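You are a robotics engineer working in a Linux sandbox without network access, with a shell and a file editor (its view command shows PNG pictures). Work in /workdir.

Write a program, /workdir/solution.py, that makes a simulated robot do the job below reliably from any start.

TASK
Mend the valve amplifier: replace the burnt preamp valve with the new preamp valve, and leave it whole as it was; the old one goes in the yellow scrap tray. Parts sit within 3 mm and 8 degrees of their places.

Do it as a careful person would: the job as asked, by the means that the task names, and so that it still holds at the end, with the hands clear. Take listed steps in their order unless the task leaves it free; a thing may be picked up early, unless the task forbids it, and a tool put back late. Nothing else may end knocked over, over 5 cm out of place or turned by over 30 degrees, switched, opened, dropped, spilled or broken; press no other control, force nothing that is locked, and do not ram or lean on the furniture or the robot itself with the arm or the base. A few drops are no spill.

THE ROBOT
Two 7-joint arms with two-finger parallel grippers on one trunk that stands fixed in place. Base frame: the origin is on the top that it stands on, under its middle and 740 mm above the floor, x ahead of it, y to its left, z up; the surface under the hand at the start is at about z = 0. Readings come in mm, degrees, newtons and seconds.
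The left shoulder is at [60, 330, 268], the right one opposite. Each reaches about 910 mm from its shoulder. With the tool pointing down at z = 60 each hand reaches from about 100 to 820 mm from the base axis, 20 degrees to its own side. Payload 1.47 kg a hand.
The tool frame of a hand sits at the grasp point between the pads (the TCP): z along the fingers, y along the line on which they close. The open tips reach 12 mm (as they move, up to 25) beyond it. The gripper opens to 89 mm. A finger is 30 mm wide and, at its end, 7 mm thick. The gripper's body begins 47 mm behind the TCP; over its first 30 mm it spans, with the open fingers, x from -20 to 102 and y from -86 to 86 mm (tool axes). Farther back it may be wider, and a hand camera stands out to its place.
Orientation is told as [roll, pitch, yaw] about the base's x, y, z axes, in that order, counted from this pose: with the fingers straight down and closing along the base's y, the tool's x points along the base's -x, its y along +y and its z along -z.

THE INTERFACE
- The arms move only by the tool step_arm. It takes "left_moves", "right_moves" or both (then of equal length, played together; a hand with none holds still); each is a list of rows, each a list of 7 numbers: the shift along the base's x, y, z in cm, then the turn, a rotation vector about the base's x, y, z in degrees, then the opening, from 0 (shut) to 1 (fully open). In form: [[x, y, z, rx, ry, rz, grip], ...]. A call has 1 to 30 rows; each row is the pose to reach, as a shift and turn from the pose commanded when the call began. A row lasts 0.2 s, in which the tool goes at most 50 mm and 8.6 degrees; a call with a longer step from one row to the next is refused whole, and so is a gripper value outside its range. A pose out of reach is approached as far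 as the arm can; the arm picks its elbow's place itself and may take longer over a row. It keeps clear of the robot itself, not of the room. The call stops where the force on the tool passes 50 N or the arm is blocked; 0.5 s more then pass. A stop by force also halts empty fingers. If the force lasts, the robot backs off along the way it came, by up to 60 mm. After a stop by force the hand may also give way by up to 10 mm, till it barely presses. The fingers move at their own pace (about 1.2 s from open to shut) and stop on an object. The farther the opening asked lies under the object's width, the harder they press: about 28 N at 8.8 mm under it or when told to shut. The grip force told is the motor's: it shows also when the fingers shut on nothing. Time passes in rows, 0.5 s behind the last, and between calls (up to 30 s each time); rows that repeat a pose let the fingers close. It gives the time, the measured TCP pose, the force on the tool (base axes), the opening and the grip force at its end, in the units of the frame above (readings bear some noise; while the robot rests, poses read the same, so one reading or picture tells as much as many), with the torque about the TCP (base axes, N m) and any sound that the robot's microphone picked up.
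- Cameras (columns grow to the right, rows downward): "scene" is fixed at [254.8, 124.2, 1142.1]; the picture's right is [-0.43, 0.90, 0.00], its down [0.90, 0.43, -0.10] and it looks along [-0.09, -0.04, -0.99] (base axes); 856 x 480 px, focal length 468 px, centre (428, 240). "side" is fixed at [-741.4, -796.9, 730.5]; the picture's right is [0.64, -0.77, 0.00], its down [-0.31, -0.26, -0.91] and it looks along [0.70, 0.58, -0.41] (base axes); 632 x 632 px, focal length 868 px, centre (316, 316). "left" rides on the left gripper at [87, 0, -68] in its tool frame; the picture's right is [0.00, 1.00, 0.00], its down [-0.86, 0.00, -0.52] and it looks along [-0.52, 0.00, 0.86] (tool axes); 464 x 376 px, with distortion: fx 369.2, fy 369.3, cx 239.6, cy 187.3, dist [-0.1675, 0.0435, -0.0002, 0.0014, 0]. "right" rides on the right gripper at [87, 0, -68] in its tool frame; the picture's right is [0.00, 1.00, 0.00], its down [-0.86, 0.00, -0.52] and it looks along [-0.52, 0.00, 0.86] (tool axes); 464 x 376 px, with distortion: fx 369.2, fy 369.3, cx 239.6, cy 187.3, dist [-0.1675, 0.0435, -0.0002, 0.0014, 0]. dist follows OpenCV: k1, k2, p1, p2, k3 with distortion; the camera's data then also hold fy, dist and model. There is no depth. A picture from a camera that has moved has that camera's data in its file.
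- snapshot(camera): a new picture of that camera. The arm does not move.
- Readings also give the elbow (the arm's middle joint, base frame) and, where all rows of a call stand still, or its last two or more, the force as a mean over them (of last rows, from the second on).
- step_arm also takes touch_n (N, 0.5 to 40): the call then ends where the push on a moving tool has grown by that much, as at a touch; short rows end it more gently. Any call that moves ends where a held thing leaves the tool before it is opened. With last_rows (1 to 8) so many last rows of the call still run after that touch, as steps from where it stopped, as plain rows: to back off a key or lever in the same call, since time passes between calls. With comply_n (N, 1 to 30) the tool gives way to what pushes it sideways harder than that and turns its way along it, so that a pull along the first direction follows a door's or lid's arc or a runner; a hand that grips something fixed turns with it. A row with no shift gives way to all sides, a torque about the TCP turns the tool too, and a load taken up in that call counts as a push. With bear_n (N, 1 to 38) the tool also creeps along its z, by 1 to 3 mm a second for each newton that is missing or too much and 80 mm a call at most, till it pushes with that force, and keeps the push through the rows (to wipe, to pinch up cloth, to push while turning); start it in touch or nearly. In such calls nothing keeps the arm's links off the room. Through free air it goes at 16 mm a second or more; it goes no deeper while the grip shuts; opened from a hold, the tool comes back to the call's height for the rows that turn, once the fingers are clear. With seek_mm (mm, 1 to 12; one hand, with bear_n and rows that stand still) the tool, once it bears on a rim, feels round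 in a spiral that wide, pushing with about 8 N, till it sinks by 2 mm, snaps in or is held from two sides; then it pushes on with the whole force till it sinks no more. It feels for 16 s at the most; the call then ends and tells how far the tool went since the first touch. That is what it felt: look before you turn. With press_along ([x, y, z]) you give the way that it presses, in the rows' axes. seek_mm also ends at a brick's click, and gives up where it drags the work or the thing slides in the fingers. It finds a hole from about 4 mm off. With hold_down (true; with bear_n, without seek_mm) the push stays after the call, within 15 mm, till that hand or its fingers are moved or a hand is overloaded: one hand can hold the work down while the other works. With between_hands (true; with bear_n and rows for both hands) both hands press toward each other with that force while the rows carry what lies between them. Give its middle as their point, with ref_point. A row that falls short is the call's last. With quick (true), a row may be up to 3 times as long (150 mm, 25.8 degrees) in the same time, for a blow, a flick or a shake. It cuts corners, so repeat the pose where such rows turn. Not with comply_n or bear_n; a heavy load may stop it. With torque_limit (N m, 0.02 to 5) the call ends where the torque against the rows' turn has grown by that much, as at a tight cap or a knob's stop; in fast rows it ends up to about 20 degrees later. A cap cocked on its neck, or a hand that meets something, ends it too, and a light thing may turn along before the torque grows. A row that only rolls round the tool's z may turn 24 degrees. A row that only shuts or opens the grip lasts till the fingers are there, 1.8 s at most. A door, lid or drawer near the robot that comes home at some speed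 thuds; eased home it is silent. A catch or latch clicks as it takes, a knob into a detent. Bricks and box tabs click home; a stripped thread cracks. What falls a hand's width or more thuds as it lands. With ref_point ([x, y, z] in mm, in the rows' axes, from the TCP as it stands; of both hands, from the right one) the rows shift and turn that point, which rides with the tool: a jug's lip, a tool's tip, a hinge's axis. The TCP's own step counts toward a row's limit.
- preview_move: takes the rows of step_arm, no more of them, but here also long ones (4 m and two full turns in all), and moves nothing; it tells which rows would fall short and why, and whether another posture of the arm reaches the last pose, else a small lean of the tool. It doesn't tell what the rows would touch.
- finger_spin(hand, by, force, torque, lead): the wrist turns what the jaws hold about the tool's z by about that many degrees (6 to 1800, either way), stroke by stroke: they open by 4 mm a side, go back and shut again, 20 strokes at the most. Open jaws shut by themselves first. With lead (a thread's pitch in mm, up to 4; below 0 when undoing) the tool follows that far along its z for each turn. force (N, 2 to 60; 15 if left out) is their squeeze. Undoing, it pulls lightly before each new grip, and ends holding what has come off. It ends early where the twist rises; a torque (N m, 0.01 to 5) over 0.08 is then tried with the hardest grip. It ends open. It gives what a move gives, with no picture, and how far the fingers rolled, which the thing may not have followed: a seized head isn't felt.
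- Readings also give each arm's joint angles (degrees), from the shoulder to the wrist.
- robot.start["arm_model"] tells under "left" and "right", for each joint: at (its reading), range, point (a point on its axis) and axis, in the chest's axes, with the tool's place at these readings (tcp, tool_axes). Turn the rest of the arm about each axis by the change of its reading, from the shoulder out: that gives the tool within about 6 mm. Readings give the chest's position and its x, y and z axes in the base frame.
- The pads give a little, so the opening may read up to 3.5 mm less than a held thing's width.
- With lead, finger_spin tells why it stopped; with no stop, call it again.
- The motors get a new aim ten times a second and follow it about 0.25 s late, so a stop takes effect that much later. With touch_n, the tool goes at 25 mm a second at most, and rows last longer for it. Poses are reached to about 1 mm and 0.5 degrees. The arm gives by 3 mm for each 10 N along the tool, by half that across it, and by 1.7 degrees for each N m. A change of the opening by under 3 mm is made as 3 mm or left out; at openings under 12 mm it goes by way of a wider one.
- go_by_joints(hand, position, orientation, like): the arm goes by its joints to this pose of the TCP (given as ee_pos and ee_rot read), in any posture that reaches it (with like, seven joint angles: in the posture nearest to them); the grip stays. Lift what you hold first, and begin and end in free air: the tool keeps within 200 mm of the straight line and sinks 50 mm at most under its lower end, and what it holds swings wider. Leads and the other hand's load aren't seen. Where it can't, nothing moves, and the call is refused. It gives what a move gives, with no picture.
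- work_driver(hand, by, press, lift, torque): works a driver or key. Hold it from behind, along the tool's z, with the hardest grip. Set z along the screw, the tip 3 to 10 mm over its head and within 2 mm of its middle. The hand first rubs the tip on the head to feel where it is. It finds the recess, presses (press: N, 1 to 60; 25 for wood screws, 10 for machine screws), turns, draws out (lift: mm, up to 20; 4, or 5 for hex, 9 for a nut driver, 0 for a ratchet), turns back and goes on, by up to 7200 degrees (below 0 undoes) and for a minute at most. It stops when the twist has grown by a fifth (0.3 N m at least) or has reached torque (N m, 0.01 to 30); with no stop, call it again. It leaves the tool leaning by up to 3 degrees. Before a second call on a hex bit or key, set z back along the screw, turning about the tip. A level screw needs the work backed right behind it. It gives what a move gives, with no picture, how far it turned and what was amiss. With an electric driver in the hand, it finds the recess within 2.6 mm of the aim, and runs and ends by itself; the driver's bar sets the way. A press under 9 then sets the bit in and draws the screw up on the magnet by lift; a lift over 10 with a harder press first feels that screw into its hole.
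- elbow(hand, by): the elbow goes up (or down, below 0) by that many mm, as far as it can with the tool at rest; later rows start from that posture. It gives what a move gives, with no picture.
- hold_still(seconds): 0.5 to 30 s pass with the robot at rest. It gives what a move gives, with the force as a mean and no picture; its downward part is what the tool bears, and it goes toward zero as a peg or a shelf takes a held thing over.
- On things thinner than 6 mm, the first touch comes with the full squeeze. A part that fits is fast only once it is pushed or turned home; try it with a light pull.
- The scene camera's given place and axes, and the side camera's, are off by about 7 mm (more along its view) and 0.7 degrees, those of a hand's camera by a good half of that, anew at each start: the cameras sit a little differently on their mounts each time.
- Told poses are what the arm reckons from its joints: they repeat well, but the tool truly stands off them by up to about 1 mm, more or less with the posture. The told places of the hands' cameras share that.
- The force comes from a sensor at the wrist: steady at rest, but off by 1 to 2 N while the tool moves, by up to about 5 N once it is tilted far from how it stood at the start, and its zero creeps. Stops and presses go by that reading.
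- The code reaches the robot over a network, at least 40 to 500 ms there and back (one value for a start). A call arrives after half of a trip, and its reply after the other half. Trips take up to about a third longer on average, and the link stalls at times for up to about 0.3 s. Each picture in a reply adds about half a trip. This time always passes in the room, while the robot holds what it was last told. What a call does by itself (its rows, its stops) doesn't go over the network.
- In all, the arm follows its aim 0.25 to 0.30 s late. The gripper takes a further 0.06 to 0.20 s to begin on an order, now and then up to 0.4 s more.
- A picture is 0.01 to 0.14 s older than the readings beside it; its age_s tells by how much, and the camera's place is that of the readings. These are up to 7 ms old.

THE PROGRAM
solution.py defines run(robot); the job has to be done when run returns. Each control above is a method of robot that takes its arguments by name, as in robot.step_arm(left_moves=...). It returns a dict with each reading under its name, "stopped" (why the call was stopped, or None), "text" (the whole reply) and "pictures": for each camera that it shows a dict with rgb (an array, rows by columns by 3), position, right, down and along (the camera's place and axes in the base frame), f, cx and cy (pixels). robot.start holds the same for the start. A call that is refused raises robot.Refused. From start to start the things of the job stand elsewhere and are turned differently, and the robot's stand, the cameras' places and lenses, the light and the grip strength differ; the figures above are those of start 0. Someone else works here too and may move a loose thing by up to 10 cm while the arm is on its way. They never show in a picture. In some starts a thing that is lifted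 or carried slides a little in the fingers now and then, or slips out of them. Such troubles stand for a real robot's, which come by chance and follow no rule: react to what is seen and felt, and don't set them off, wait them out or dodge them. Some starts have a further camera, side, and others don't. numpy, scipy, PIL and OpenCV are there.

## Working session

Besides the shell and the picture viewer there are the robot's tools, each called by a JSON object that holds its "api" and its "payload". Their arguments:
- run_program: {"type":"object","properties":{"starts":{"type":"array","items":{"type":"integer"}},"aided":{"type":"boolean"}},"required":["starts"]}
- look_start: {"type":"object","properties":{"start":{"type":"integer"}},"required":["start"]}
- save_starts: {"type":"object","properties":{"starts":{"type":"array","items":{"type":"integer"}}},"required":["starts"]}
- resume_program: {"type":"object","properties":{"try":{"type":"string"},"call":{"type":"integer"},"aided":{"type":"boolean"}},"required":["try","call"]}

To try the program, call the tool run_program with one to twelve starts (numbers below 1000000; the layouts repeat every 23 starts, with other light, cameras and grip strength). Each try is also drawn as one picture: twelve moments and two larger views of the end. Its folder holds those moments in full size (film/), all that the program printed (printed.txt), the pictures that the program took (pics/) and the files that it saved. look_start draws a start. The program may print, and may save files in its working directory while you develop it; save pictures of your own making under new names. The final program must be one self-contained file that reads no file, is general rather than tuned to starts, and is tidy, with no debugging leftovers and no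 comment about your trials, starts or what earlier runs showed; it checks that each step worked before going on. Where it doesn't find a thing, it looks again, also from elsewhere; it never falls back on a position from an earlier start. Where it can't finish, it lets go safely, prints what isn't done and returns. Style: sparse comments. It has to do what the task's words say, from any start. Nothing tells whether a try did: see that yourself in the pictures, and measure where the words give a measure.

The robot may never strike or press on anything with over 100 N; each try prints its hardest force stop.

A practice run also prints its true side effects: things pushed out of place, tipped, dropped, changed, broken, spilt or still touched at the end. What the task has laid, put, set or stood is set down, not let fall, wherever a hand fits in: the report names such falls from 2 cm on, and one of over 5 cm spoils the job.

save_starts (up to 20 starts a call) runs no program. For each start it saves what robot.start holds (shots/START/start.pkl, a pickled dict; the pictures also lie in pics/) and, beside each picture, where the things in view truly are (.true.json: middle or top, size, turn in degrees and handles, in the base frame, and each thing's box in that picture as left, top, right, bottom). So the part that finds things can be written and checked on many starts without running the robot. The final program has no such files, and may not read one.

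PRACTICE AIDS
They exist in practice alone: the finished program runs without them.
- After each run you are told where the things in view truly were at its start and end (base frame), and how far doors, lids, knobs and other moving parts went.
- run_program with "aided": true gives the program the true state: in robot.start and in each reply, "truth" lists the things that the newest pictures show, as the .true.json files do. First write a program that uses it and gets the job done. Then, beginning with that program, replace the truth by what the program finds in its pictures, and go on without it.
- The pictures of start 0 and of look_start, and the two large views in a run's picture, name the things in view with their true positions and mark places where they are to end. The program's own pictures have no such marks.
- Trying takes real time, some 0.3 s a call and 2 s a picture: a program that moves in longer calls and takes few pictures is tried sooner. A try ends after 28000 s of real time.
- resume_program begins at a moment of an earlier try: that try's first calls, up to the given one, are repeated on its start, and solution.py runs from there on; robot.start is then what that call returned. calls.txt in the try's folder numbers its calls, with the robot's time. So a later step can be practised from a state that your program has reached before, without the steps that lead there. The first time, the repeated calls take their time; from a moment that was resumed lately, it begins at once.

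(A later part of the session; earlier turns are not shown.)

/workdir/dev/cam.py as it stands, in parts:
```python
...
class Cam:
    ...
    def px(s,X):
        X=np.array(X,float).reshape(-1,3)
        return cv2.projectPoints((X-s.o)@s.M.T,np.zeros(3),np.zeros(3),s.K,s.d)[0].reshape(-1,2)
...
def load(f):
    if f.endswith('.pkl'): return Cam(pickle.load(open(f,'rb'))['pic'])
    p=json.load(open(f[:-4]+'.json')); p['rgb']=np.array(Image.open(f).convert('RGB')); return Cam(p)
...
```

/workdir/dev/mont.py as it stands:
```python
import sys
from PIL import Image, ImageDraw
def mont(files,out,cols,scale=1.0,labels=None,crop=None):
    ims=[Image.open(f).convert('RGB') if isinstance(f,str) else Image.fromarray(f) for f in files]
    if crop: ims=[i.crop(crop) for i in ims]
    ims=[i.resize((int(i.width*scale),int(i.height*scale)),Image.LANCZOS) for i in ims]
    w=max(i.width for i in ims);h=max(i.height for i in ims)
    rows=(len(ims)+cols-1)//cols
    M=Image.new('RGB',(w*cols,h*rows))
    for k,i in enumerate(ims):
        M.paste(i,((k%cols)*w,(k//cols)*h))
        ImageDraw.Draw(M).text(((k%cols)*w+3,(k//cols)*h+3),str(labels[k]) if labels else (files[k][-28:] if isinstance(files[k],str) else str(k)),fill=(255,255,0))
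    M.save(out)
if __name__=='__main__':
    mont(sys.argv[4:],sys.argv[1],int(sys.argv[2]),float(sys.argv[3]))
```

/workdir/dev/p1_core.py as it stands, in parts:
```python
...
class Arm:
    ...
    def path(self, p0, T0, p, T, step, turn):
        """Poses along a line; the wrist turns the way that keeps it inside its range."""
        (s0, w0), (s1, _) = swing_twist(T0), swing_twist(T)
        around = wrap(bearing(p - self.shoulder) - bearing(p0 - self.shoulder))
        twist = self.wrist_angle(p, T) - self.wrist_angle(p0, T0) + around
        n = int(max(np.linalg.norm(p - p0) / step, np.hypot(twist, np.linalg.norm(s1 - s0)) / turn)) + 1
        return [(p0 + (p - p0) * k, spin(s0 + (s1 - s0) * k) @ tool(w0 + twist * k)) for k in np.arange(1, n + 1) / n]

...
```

View /tmp/m1.png

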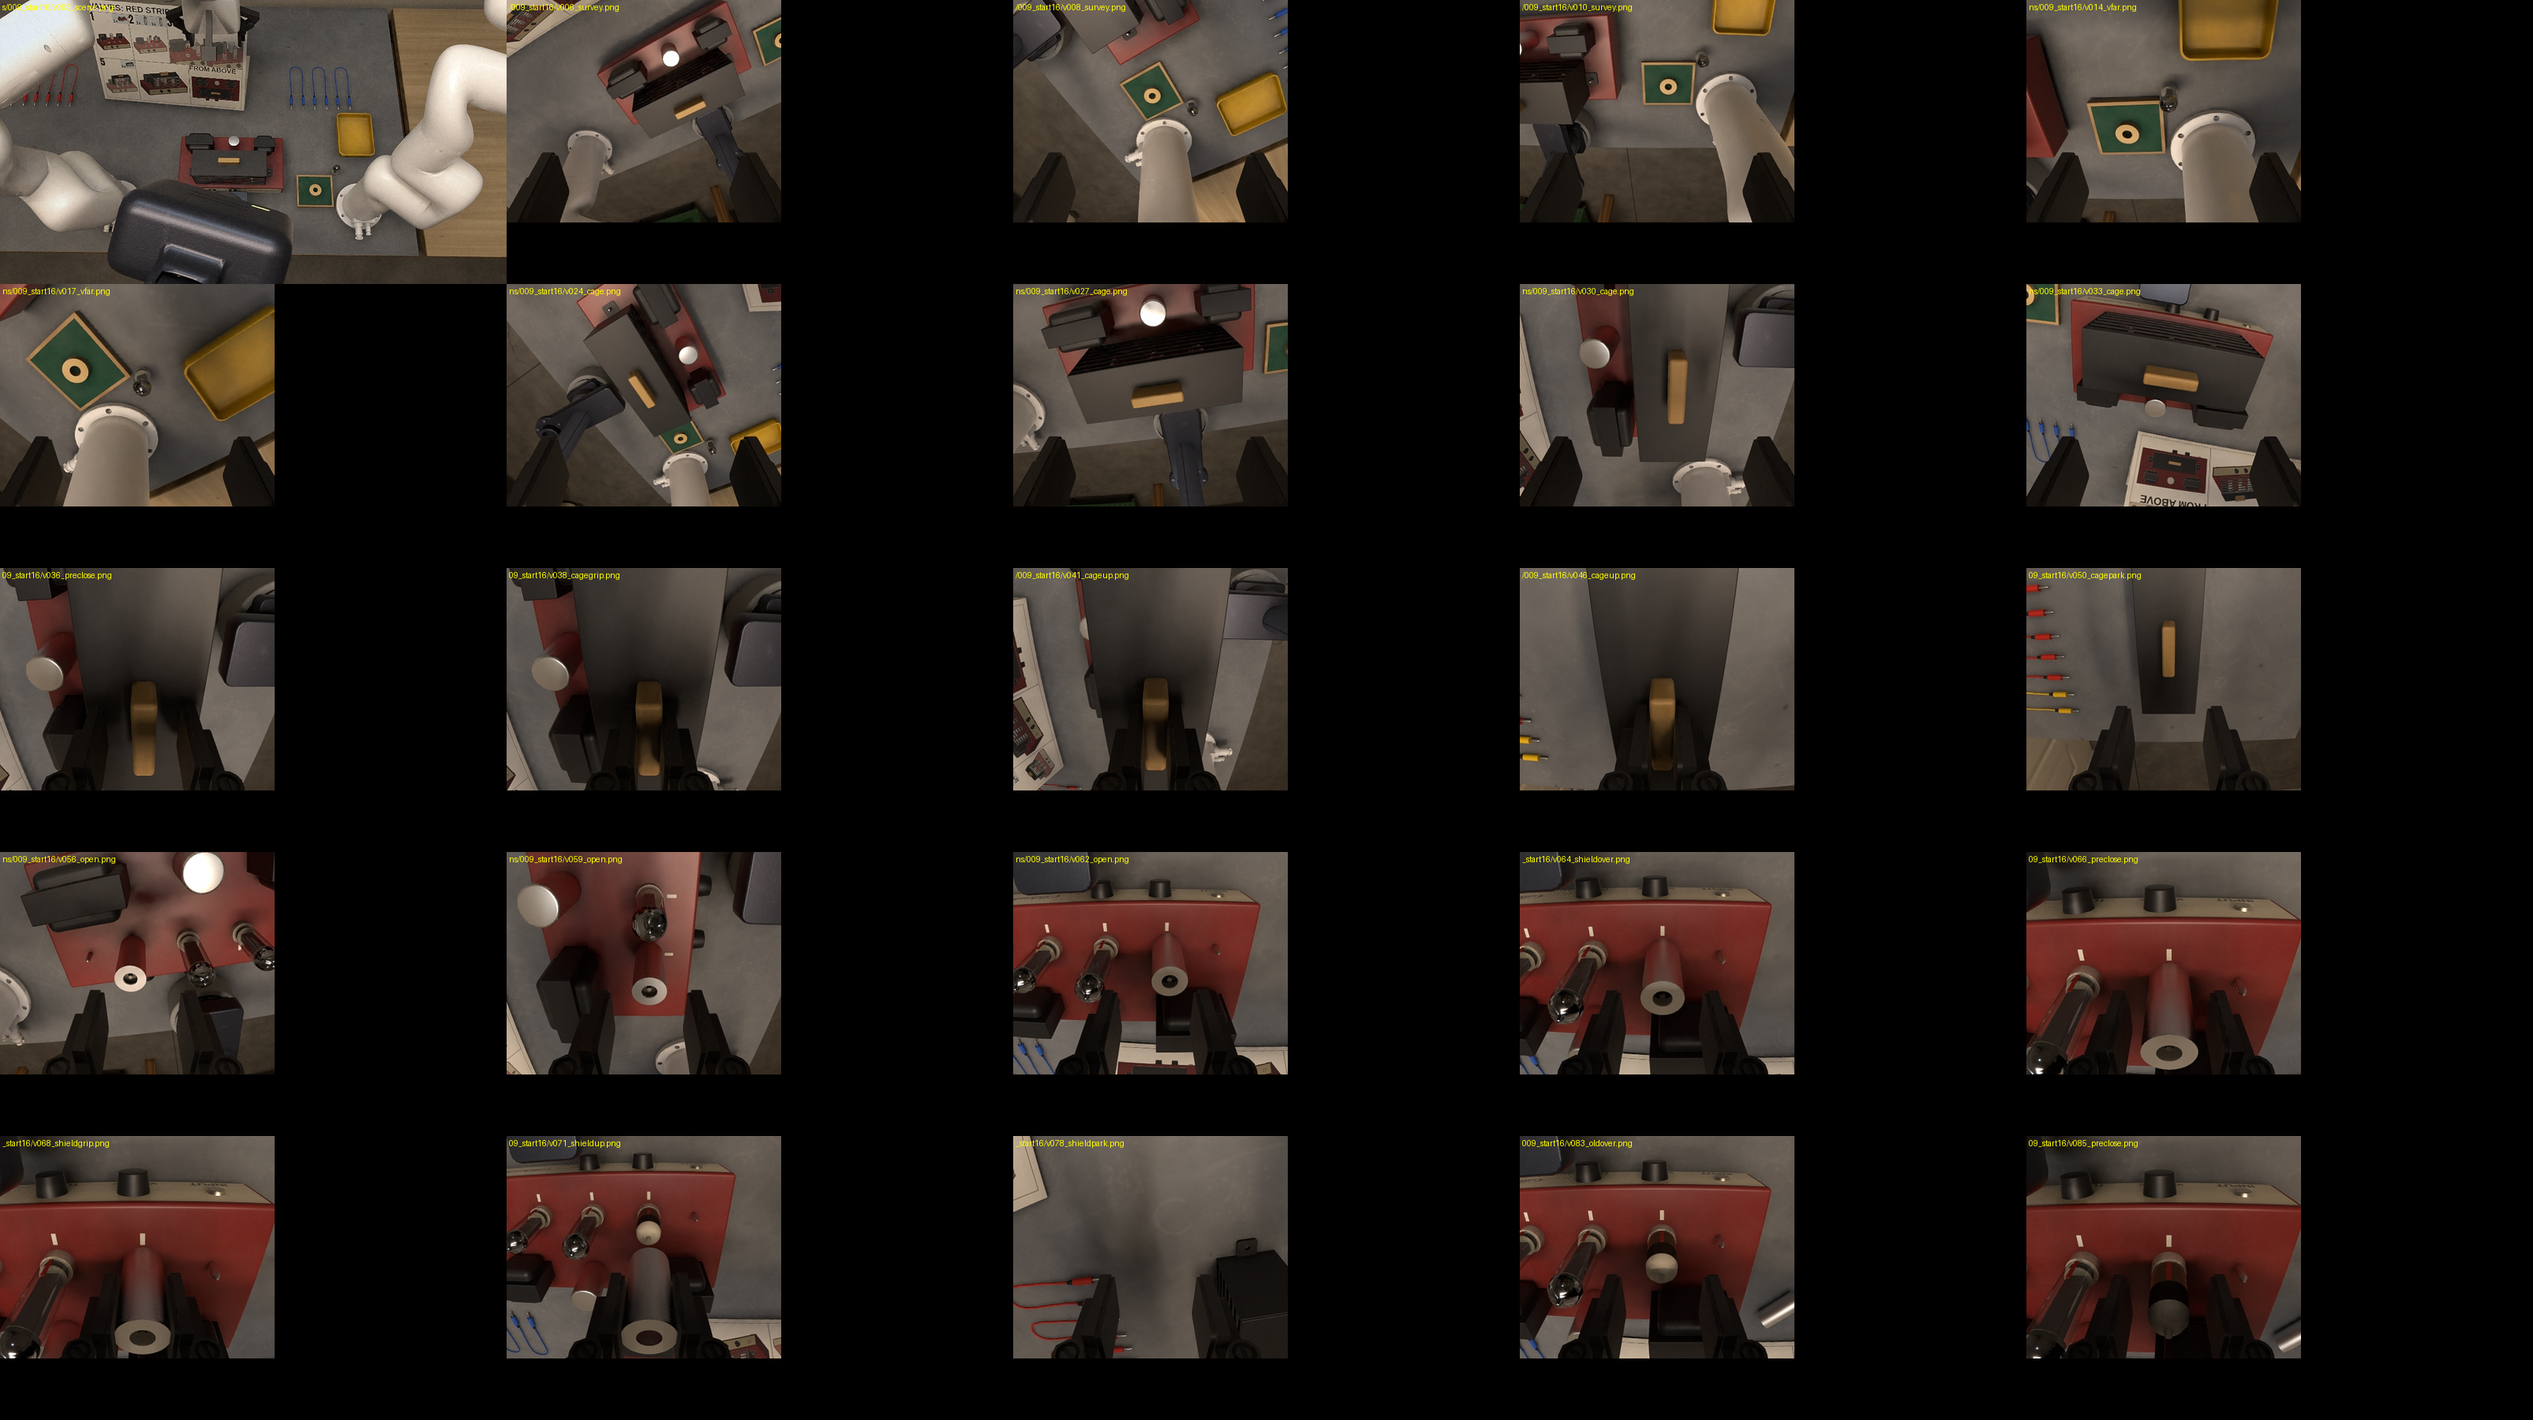

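View /tmp/m2.png

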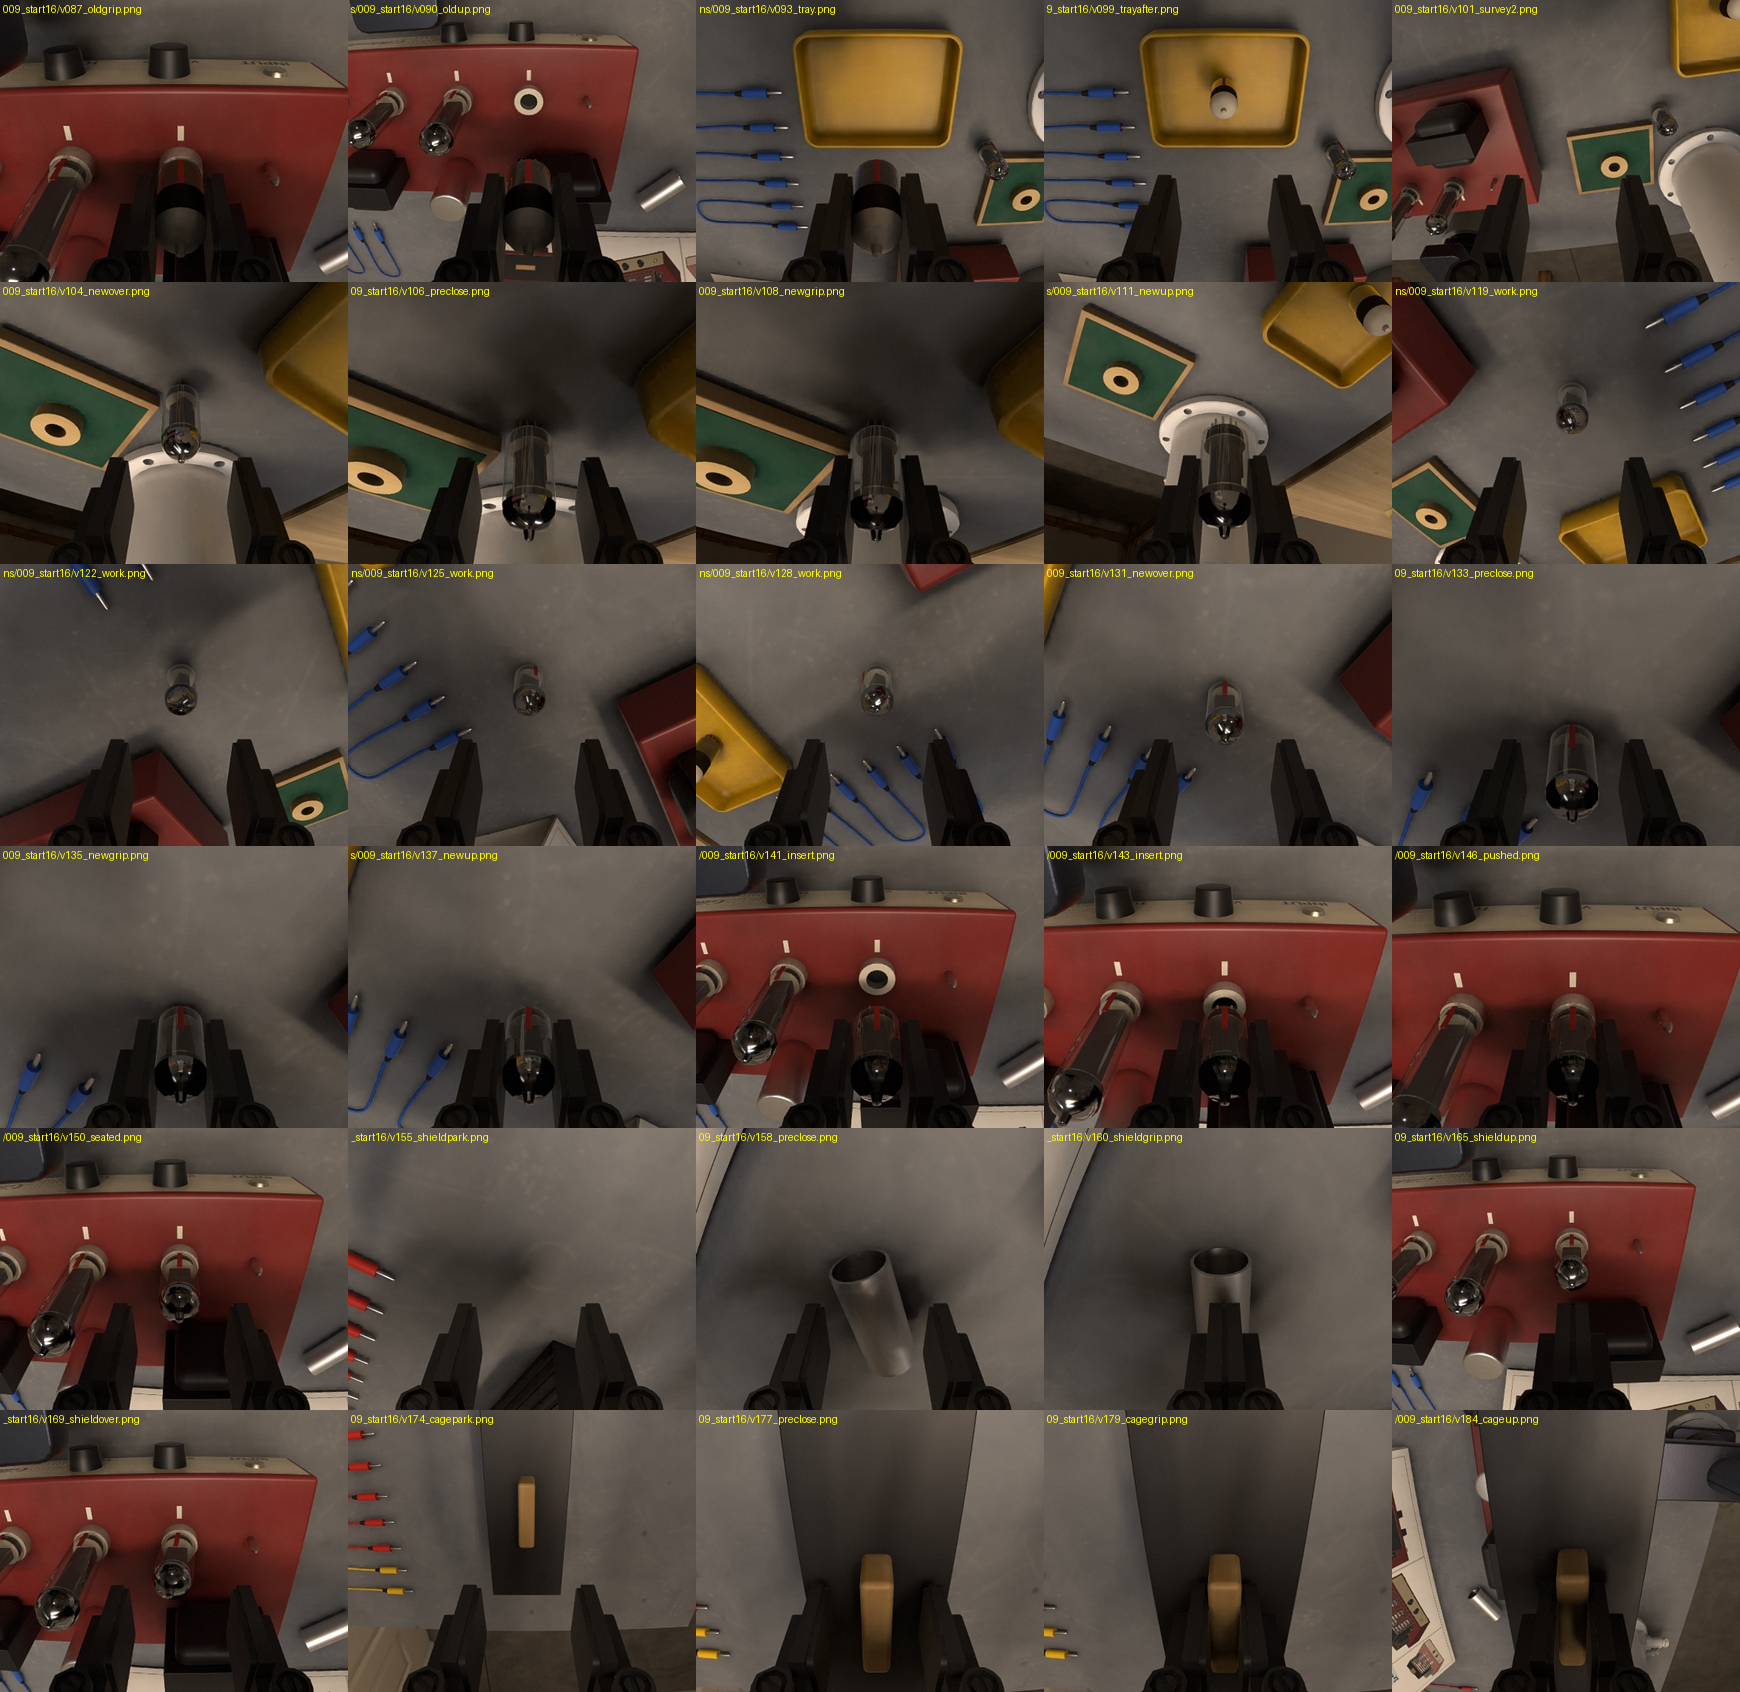

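```bash
cd /workdir; cat > /tmp/ev.py <<'E'
import pickle,sys,numpy as np,glob
for d in sorted(glob.glob('runs/00[89]_start*')):
    P=pickle.load(open(d+'/pics.pkl','rb'))
    print('==',d)
    last={}
    for p in P:
        out=[]
        for t in p['truth'] or []:
            if 'centre' not in t: continue
            k=t['name']; v=(tuple(t['centre']),t.get('yaw'),t.get('tilt'))
            if k in last and last[k]!=v:
                out.append(f"{k.split()[0][:3]+k.split()[-1][:6]} {[int(x) for x in v[0]]} y{v[1]:.0f} t{v[2]}")
            last[k]=v
        if out: print(p['n'],p['tag'],[int(round(x)) for x in p['pos']],int(p['rot'][2]),p['w'],'|',' ; '.join(out))
E
python3 /tmp/ev.py | grep -v "^$" | cut -c1-200 | head -190
```

```text
== runs/008_start1
3 scene [317, 47, 381] 0 88.8 | bluplug [374, -188, 5] y90 t90
8 survey [160, -120, 330] -120 88.8 | bluplug [374, -152, 5] y90 t90 ; bluplug [374, -188, 5] y90 t90 ; bluplug [374, -222, 5] y90 t90 ; bluplug [374, -258, 5] y90 t90 ; bluplug [374, -292, 5] y90 t90Traceback (most recent call last):
  File "/tmp/ev.py", line 12, in <module>
    out.append(f"{k.split()[0][:3]+k.split()[-1][:6]} {[int(x) for x in v[0]]} y{v[1]:.0f} t{v[2]}")
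                                                                                ^^^^^^^^^^
TypeError: unsupported format string passed to NoneType.__format__
```

```bash
cd /workdir; cat > /tmp/ev.py <<'E'
import pickle,sys,numpy as np,glob
names={'valve cage':'cage','valve shield':'shield','new preamp valve':'new','burnt preamp valve':'old','yellow scrap tray':'tray'}
alln=set()
for d in sorted(glob.glob('runs/00[89]_start*')):
    P=pickle.load(open(d+'/pics.pkl','rb'))
    print('==',d)
    last={}
    for p in P:
        out=[]
        for t in p['truth'] or []:
            alln.add(t['name'])
            if 'centre' not in t or 'plug' in t['name'] or 'lead' in t['name']: continue
            k=t['name']; v=(tuple(t['centre']),t.get('yaw'),t.get('tilt'))
            if k in last and last[k]!=v:
                out.append(f"{names.get(k,k)} {[int(x) for x in v[0]]} y{v[1]} t{v[2]}".replace(', ',',').replace('.0',''))
            last[k]=v
        if out: print(p['n'],p['tag'],[int(round(x)) for x in p['pos']],int(p['rot'][2]),p['w'],'|',' ; '.join(out))
print(alln)
E
python3 /tmp/ev.py | grep -v "^$" | cut -c1-170 | head -190
```

```text
== runs/008_start1
48 cageup [135, 20, 280] 89 12.0 | cage [135,19,216] y-90 t0
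53 cageup [190, 601, 125] 89 12.0 | cage [190,600,61] y-90 t0
57 cagepark [190, 600, 231] 89 39.5 | cage [190,600,55] y-90 t0
74 shieldgrip [136, 77, 113] 0 26.0 | shield [135,77,89] y-90 t0
77 shieldup [136, 77, 201] 0 26.0 | shield [135,77,176] y-90 t0
84 shieldpark [280, 450, 130] 119 41.5 | shield [281,451,29] y30 t0
92 oldgrip [134, 77, 110] 0 21.2 | old [135,76,89] y-90 t1
95 oldup [134, 76, 200] 0 21.2 | old [135,76,179] y-90 t1
98 tray [264, -332, 171] 90 20.8 | old [264,-331,150] y19 t0
104 trayafter [265, -331, 170] 90 39.5 | old [264,-332,31] y19 t0
115 newup [171, -192, 181] -119 21.2 | new [171,-192,159] y-113 t0
123 work [286, -168, 125] -119 41.5 | new [285,-169,27] y176 t0
141 newup [284, -170, 78] -94 21.2 | new [284,-170,57] y176 t0
146 insert [135, 76, 150] 0 20.5 | new [135,76,127] y-105 t0
148 insert [134, 76, 121] 0 20.5 | new [134,76,98] y-105 t0
151 pushed [135, 76, 112] 0 20.5 | new [135,76,88] y-105 t0
156 seated [135, 76, 144] 0 40.5 | new [135,76,89] y-105 t0
170 shieldup [135, 77, 166] 0 26.0 | shield [134,76,149] y-90 t0
174 shieldover [134, 76, 150] 0 41.5 | shield [135,76,90] y-90 t0
183 cagegrip [190, 600, 119] 89 12.0 | cage [190,629,57] y-90 t0
188 cageup [134, 20, 280] 89 12.0 | cage [134,49,217] y-90 t0
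190 cagelow [135, 21, 204] 89 12.0 | cage [135,47,141] y-90 t4
194 done [134, 20, 280] 89 79.5 | cage [135,46,119] y-90 t2
== runs/009_start10
49 cageup [134, 70, 280] 89 12.0 | cage [135,70,217] y-90 t0
54 cageup [190, 599, 125] 89 12.0 | cage [190,599,62] y-90 t0
58 cagepark [190, 600, 230] 89 39.6 | cage [190,600,55] y-90 t0
79 shieldup [135, 126, 200] 0 26.0 | shield [135,126,176] y-90 t0
86 shieldpark [279, 450, 130] 120 41.6 | shield [280,450,29] y23 t0
98 oldup [134, 126, 200] 0 21.1 | old [135,126,179] y-90 t0
101 tray [265, -282, 171] 89 21.1 | old [264,-282,148] y0 t0
107 trayafter [265, -281, 169] 90 39.6 | old [265,-282,31] y0 t0
116 newgrip [42, -174, 48] -105 21.1 | new [41,-174,27] y100 t1
119 newup [82, -164, 168] -105 21.1 | new [82,-164,147] y100 t1
127 work [286, -118, 125] -120 42.0 | new [284,-120,27] y15 t0
145 newup [284, -120, 78] 105 20.9 | new [284,-120,58] y35 t0
149 insert [135, 126, 150] 0 20.9 | new [135,126,129] y-71 t0
151 insert [135, 126, 121] 0 20.9 | new [135,126,101] y-71 t0
154 pushed [135, 126, 109] 0 20.9 | new [135,126,88] y-71 t1
158 seated [135, 126, 144] 0 39.6 | new [135,126,89] y-71 t0
173 shieldup [134, 126, 166] 0 25.6 | shield [134,126,149] y-97 t0
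177 shieldover [135, 126, 150] 0 41.6 | shield [135,126,90] y-97 t0
192 cageup [135, 70, 279] 89 12.0 | cage [135,70,215] y-90 t0
194 cagelow [135, 71, 205] 89 12.0 | cage [135,70,141] y-90 t0
198 done [135, 70, 280] 89 79.7 | cage [135,70,116] y-90 t0
== runs/009_start13
49 cageup [135, 70, 280] 90 12.0 | cage [135,70,216] y-90 t0
54 cageup [190, 600, 124] 90 12.0 | cage [189,599,60] y-90 t1
58 cagepark [190, 600, 230] 90 39.6 | cage [190,599,55] y-90 t0
79 shieldup [135, 126, 200] 0 25.9 | shield [135,126,177] y-90 t0
86 shieldpark [280, 450, 130] 120 41.5 | shield [279,450,29] y30 t0
98 oldup [135, 127, 200] 0 21.1 | old [135,127,179] y-90 t0
101 tray [266, -282, 170] 89 21.1 | old [267,-282,150] y0 t0
107 trayafter [264, -282, 170] 89 39.6 | old [267,-282,31] y0 t0
116 newgrip [120, -113, 60] -105 21.1 | new [121,-115,39] y-14 t1
119 newup [160, -103, 180] -105 21.1 | new [161,-104,160] y-14 t1
127 work [287, -118, 124] -120 42.0 | new [285,-119,27] y-99 t0
143 newgrip [286, -119, 48] -9 21.1 | new [285,-118,27] y-99 t1
145 newup [285, -118, 78] -9 21.1 | new [285,-117,57] y-99 t1
149 insert [136, 127, 150] 0 21.1 | new [134,127,129] y-90 t1
151 insert [135, 126, 121] 0 21.1 | new [133,126,100] y-90 t1
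154 pushed [136, 126, 109] 0 21.1 | new [134,126,89] y-90 t1
168 shieldgrip [278, 451, 45] 119 25.9 | shield [278,450,29] y30 t0
173 shieldup [134, 126, 165] 0 25.9 | shield [132,126,149] y-90 t0
177 shieldover [135, 126, 151] 0 41.5 | new [134,126,89] y-90 t3 ; shield [134,126,90] y-87 t1
187 cagegrip [190, 599, 119] 90 12.0 | cage [189,599,55] y-90 t0
192 cageup [134, 70, 280] 90 12.0 | cage [135,70,217] y-90 t0
194 cagelow [135, 70, 205] 90 12.0 | cage [135,70,143] y-90 t0
198 done [134, 71, 280] 90 79.6 | cage [135,70,116] y-90 t0
== runs/009_start16
41 cageup [135, 21, 280] 89 12.0 | cage [135,21,212] y-90 t0
46 cageup [190, 600, 125] 89 12.0 | cage [190,600,57] y-90 t0
50 cagepark [190, 599, 230] 89 39.6 | cage [191,600,55] y-90 t0
71 shieldup [134, 76, 200] 0 26.0 | shield [134,77,177] y-90 t0
83 oldover [135, 77, 151] 0 42.4 | shield [277,242,13] y45 t90
90 oldup [135, 76, 201] 0 21.1 | old [135,76,179] y-90 t0
93 tray [265, -332, 170] 90 21.1 | old [265,-332,148] y0 t0
99 trayafter [265, -332, 170] 89 39.6 | old [266,-332,31] y0 t0
108 newgrip [155, -268, 48] -147 20.9 | new [156,-267,27] y-16 t0
111 newup [195, -258, 167] -147 20.4 | new [196,-257,146] y-13 t0
119 work [287, -167, 125] -120 42.4 | new [285,-170,27] y-56 t0
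137 newup [285, -170, 78] 34 21.1 | new [285,-170,58] y-56 t0
141 insert [135, 76, 150] 0 21.1 | new [135,76,129] y-90 t0
143 insert [135, 76, 121] 0 21.1 | new [135,76,100] y-90 t0
146 pushed [135, 76, 109] 0 21.1 | new [135,76,88] y-90 t0
150 seated [135, 76, 143] 0 39.6 | new [135,76,89] y-90 t0
160 shieldgrip [279, 241, 50] 119 0.0 | shield [280,243,13] y31 t90
165 shieldup [134, 76, 172] 0 0.0 | shield [278,242,13] y31 t90
169 shieldover [134, 77, 150] 0 42.0 | new [135,74,89] y-90 t6
179 cagegrip [190, 600, 119] 89 12.0 | cage [190,600,55] y-90 t0
184 cageup [134, 20, 280] 89 12.0 | cage [135,20,213] y-90 t0
186 cagelow [135, 20, 205] 89 12.0 | cage [135,20,137] y-90 t0
190 done [135, 20, 280] 89 79.7 | cage [135,20,116] y-90 t0
== runs/009_start18
== runs/009_start19
== runs/009_start3
49 cageup [135, 70, 279] 89 12.0 | cage [135,70,216] y-90 t0
54 cageup [190, 600, 124] 89 12.0 | cage [189,599,61] y-90 t0
58 cagepark [190, 599, 231] 89 39.7 | cage [190,600,55] y-90 t0
76 shieldgrip [135, 126, 112] 0 26.0 | shield [135,127,89] y-90 t0
79 shieldup [136, 126, 201] 0 26.0 | shield [135,126,177] y-90 t0
86 shieldpark [280, 450, 130] 120 41.6 | shield [280,450,29] y19 t0
95 oldgrip [135, 127, 110] 0 21.6 | old [135,127,89] y-90 t2
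98 oldup [135, 127, 199] 0 21.6 | old [135,127,178] y-90 t2
101 tray [266, -282, 170] 89 21.6 | old [265,-281,148] y0 t2
107 trayafter [265, -282, 170] 89 39.9 | old [266,-281,31] y1 t0
116 newgrip [147, -102, 48] -111 20.8 | new [148,-101,27] y-39 t1
119 newup [188, -92, 168] -111 20.8 | new [188,-91,147] y-39 t1
127 work [286, -118, 124] -120 41.6 | new [284,-121,27] y-118 t0
143 newgrip [284, -120, 48] -28 21.2 | new [284,-120,27] y-118 t0
145 newup [284, -120, 78] -28 21.2 | new [285,-120,57] y-118 t0
149 insert [135, 126, 150] 0 21.2 | new [136,127,129] y-90 t0
151 insert [135, 126, 121] 0 21.2 | new [135,127,101] y-90 t0
154 pushed [135, 125, 109] 0 21.2 | new [135,126,88] y-90 t0
158 seated [135, 127, 143] 0 39.7 | new [135,126,89] y-90 t0
168 shieldgrip [281, 451, 45] 120 25.6 | shield [281,450,29] y19 t0
173 shieldup [136, 128, 165] 0 25.6 | shield [134,128,149] y-101 t0
177 shieldover [134, 127, 149] 0 41.6 | new [135,126,89] y-90 t1 ; shield [135,126,90] y-101 t0
187 cagegrip [190, 602, 118] 89 12.0 | cage [189,600,55] y-90 t0
192 cageup [134, 71, 280] 89 12.0 | cage [134,69,216] y-90 t0
194 cagelow [134, 71, 204] 89 12.0 | cage [134,70,141] y-90 t0
198 done [134, 72, 279] 90 79.6 | cage [135,70,116] y-90 t0
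== runs/009_start5
== runs/009_start7
41 cageup [135, 20, 280] 90 12.1 | cage [135,20,216] y-90 t0
46 cageup [190, 600, 124] 89 12.1 | cage [190,599,61] y-90 t0
50 cagepark [190, 600, 230] 89 39.6 | cage [190,599,55] y-90 t0
68 shieldgrip [135, 76, 112] 0 25.9 | shield [135,77,89] y-90 t0
71 shieldup [134, 76, 200] 0 25.9 | shield [135,76,176] y-90 t0
78 shieldpark [279, 450, 130] 119 41.6 | shield [280,450,29] y30 t0
87 oldgrip [134, 76, 110] 0 21.2 | old [135,77,89] y-90 t1
90 oldup [134, 77, 201] 0 21.2 | old [135,77,179] y-90 t1
93 tray [265, -332, 170] 89 21.2 | old [264,-330,148] y0 t1
99 trayafter [265, -332, 169] 89 40.0 | old [264,-330,31] y0 t0
108 newgrip [67, -220, 60] -105 21.2 | new [66,-219,39] y-20 t0
111 newup [107, -208, 180] -105 21.2 | new [106,-208,160] y-20 t0
119 work [286, -168, 125] -120 41.6 | new [285,-170,27] y-105 t0
137 newup [284, -170, 79] -15 21.2 | new [285,-170,57] y-105 t0
141 insert [134, 76, 150] 0 20.9 | new [135,76,129] y-78 t0
143 insert [134, 76, 121] 0 20.9 | new [135,77,100] y-78 t0
146 pushed [134, 75, 110] 0 20.9 | new [135,76,88] y-78 t0
150 seated [135, 77, 143] 0 40.3 | new [135,76,89] y-78 t0
165 shieldup [135, 77, 165] 0 25.6 | shield [135,78,149] y-83 t0
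169 shieldover [134, 77, 150] 0 41.6 | shield [135,76,90] y-83 t0
184 cageup [135, 20, 280] 90 12.1 | cage [134,20,215] y-90 t0
186 cagelow [135, 21, 205] 90 12.1 | cage [134,21,141] y-90 t0
190 done [135, 20, 279] 90 79.6 | cage [135,20,116] y-90 t0
{'spare valve board', 'tail block', 'power valve', 'new preamp valve', 'valve cage', 'valve shield', 'yellow scrap tray', 'blue harness lead', 'red mini plug', 'guitar so
```

```bash
cd /workdir; python3 - <<'E'
import sys; sys.path.insert(0,'dev')
from mont import mont
import glob
fs=[]
for d in ['008_start1','009_start3','009_start5','009_start7','009_start10','009_start13','009_start18','009_start19']:
    s=sorted(glob.glob(f'runs/{d}/v*survey.png'))[1:3]+sorted(glob.glob(f'runs/{d}/v*vfar.png'))[:2]+sorted(glob.glob(f'runs/{d}/v*vnear.png'))[:1]
    s+=[s[-1]]*(5-len(s)); fs+=s
mont(fs,'/tmp/m1.png',5,0.7)
E
python3 -c "import torch" ; python3 -c "import sklearn"; python3 -c "import mujoco"; python3 -c "import cv2,scipy,numpy,sys; print(cv2.__version__,scipy.__version__,numpy.__version__,sys.version)"
```

```text
4.12.0 1.16.1 2.3.5 3.13.15 (main, Aug  5 2026, 12:25:43) [GCC 15.3.0]Traceback (most recent call last):
  File "<string>", line 1, in <module>
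    import torch
ModuleNotFoundError: No module named 'torch'
Traceback (most recent call last):
  File "<string>", line 1, in <module>
    import sklearn
ModuleNotFoundError: No module named 'sklearn'
```

View /tmp/m1.png

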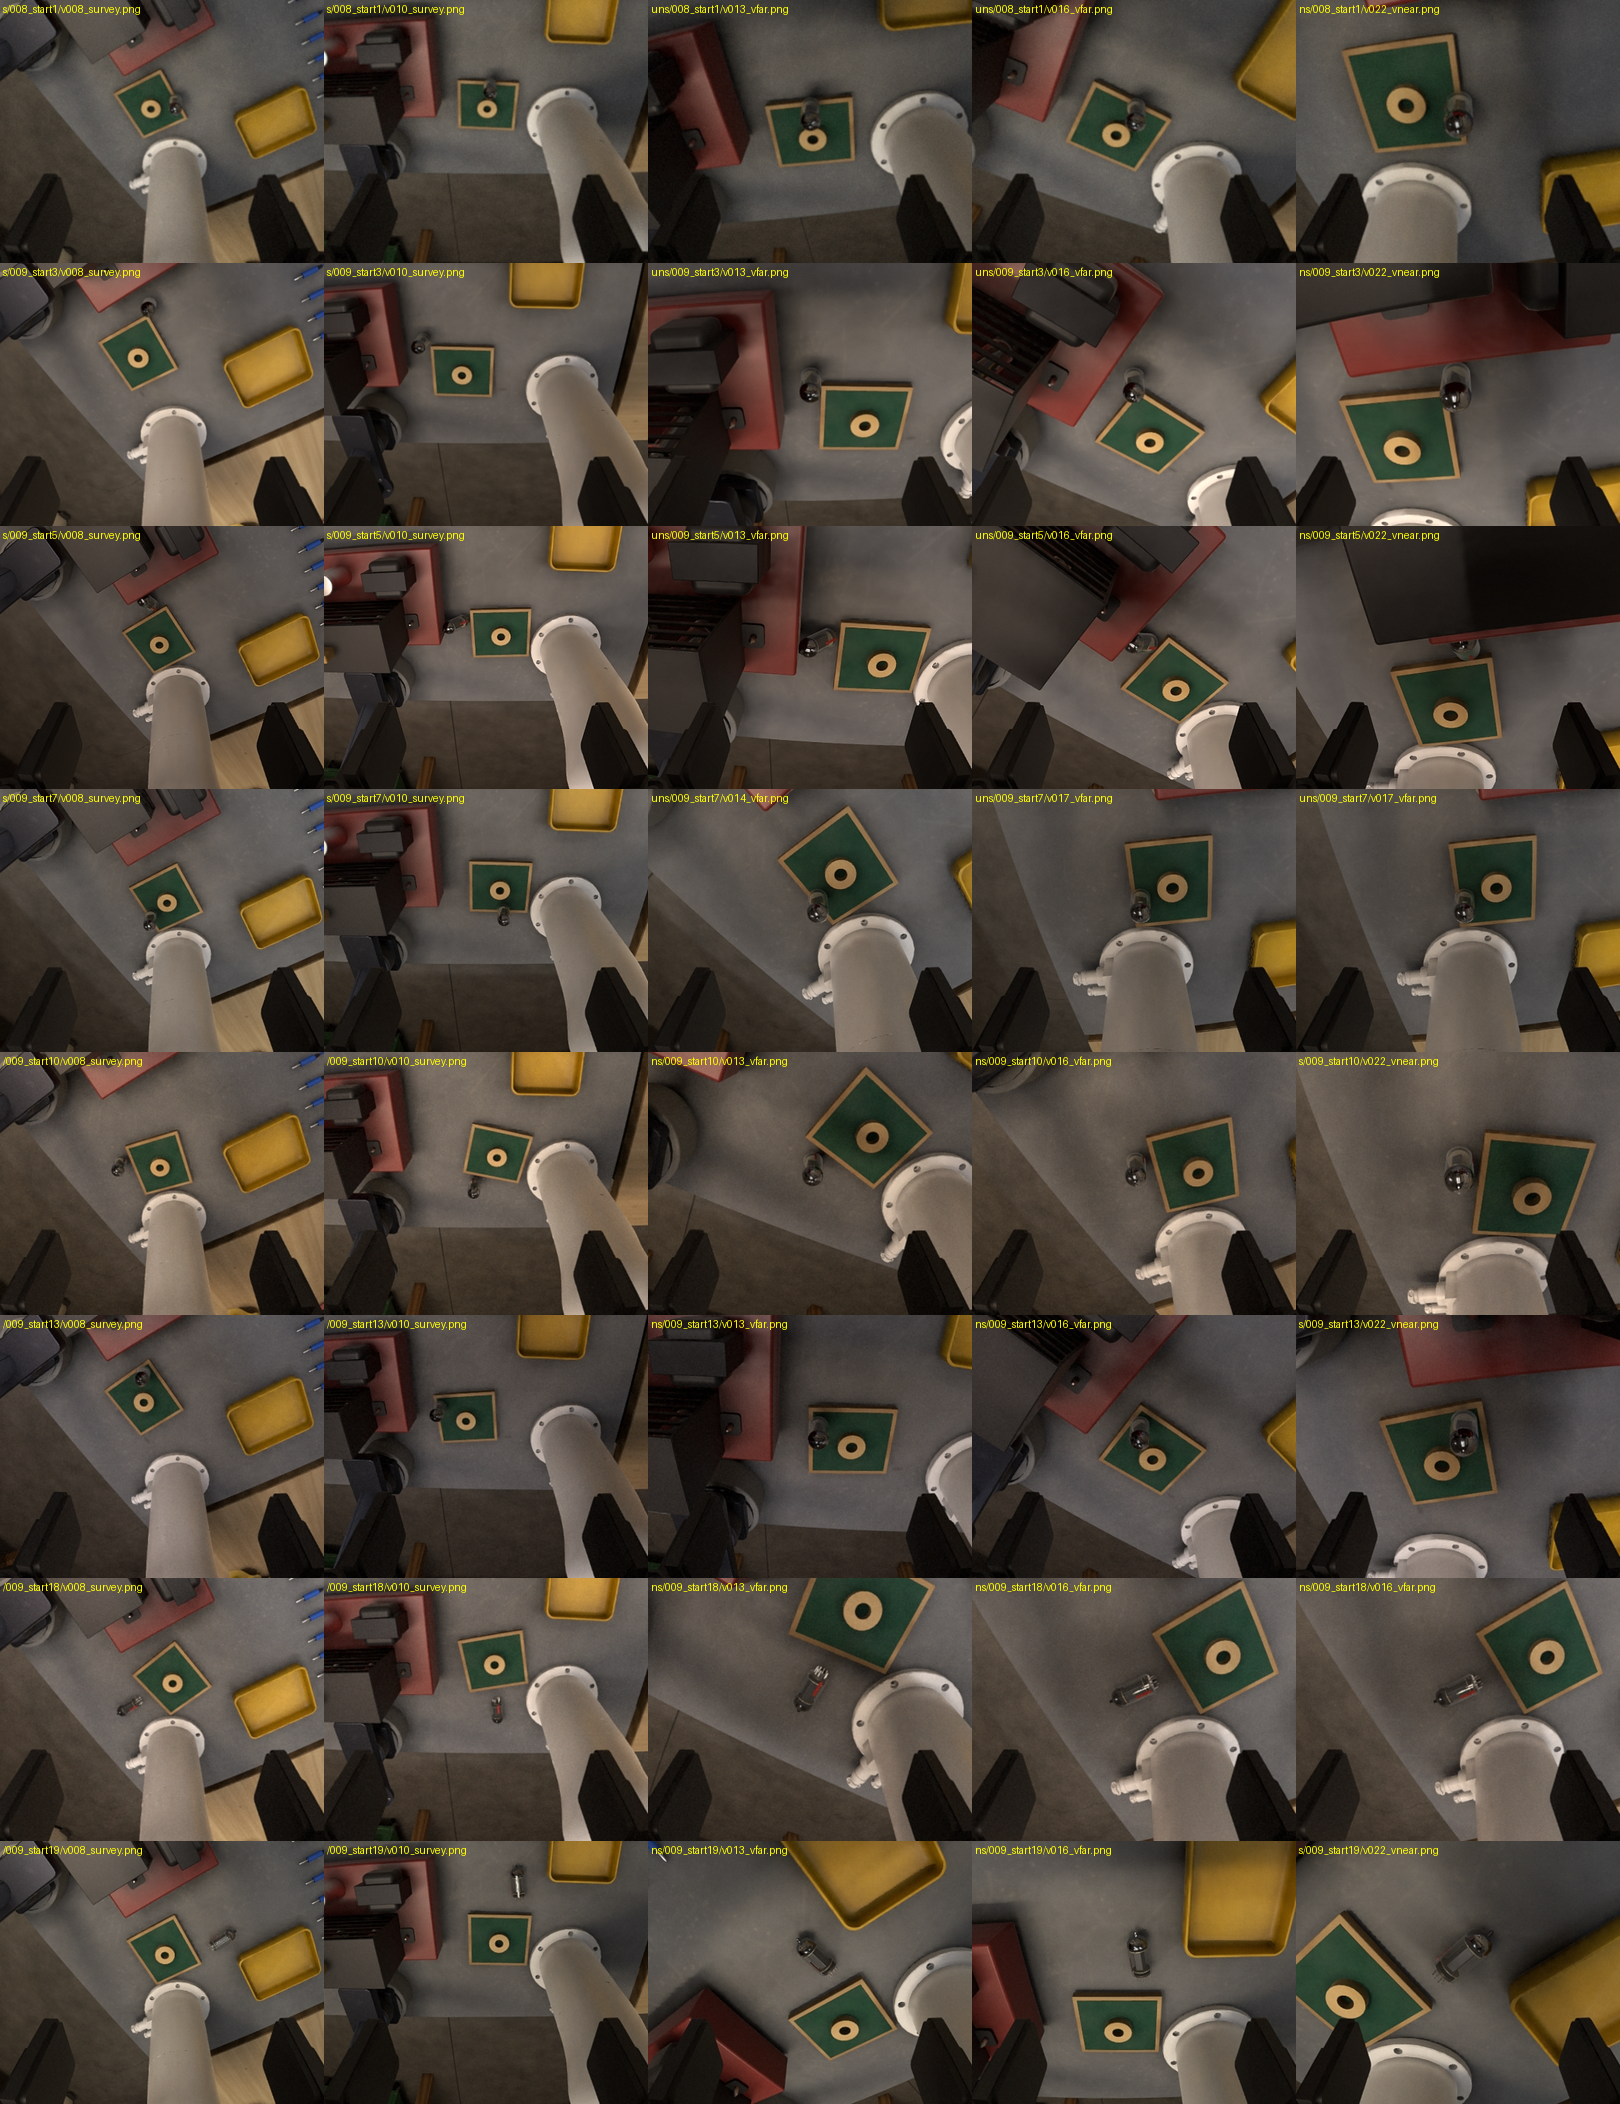

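```bash
cd /workdir; cat > dev/ds.py <<'E'
import pickle,glob,numpy as np,cv2,sys
sys.path.insert(0,'/workdir/dev')
from cam import Cam
from mont import mont
def shots(d,tags=None):
    d=glob.glob('/workdir/runs/'+d)[0]; out=[]
    for p in pickle.load(open(d+'/pics.pkl','rb')):
        if tags and p['tag'] not in tags: continue
        if p['cam']!='left' and not tags: continue
        q=dict(p['pic']); q['rgb']=cv2.imread(f"{d}/v{p['n']:03d}_{p['tag']}.png")[...,::-1].copy()
        p['pic']=q; p['c']=Cam(q); p['run']=d.split('/')[-1]
        p['t']={t['name']+('_top' if 'top' in t else ''):t for t in p['truth'] or []}
        out.append(p)
    return out
def crop(p,X,mm=45,size=220,gain=1.6,img=None):
    c=p['c']; u,v=c.px(X)[0]; r=mm*369/np.linalg.norm(np.array(X)-c.o); s=size/(2*r)
    M=np.array([[s,0,size/2-s*u],[0,s,size/2-s*v]])
    im=cv2.warpAffine(c.rgb if img is None else img,M,(size,size),flags=cv2.INTER_CUBIC)
    return np.clip(im*float(gain),0,255).astype(np.uint8)
FULL=['008_start1','009_start3','009_start7','009_start10','009_start13','009_start16']
ALL=FULL+['009_start5','009_start18','009_start19']
E
python3 - <<'E'
import sys; sys.path.insert(0,'dev')
from ds import *
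ims=[];lab=[]
for d in ALL:
    S=[p for p in shots(d,['survey','vfar','vnear']) if 'new preamp valve' in p['t']][-7:]
    if d in ALL[-3:]: print(d,S[0]['t']['new preamp valve'])
    for i in range(7):
        p=S[min(i,len(S)-1)]
        ims.append(crop(p,p['t']['new preamp valve']['centre'])); lab.append(d[4:]+' '+str(p['n']))
mont(ims,'/tmp/m1.png',7,1,lab)
E
```

```text
009_start5 {'name': 'new preamp valve', 'centre': [112.0, -139.0, 24.0], 'size': [21.0, 21.0, 54.0], 'yaw': 14.0, 'tilt': 42, 'foot_top_z': [-5.0, 52.0]}
009_start18 {'name': 'new preamp valve', 'centre': [35.0, -217.0, 10.0], 'size': [21.0, 21.0, 54.0], 'yaw': 95.0, 'tilt': 90, 'foot_top_z': [-3.0, 23.0]}
009_start19 {'name': 'new preamp valve', 'centre': [195.0, -240.0, 10.0], 'size': [21.0, 21.0, 54.0], 'yaw': 97.0, 'tilt': 90, 'foot_top_z': [-3.0, 23.0]}
```

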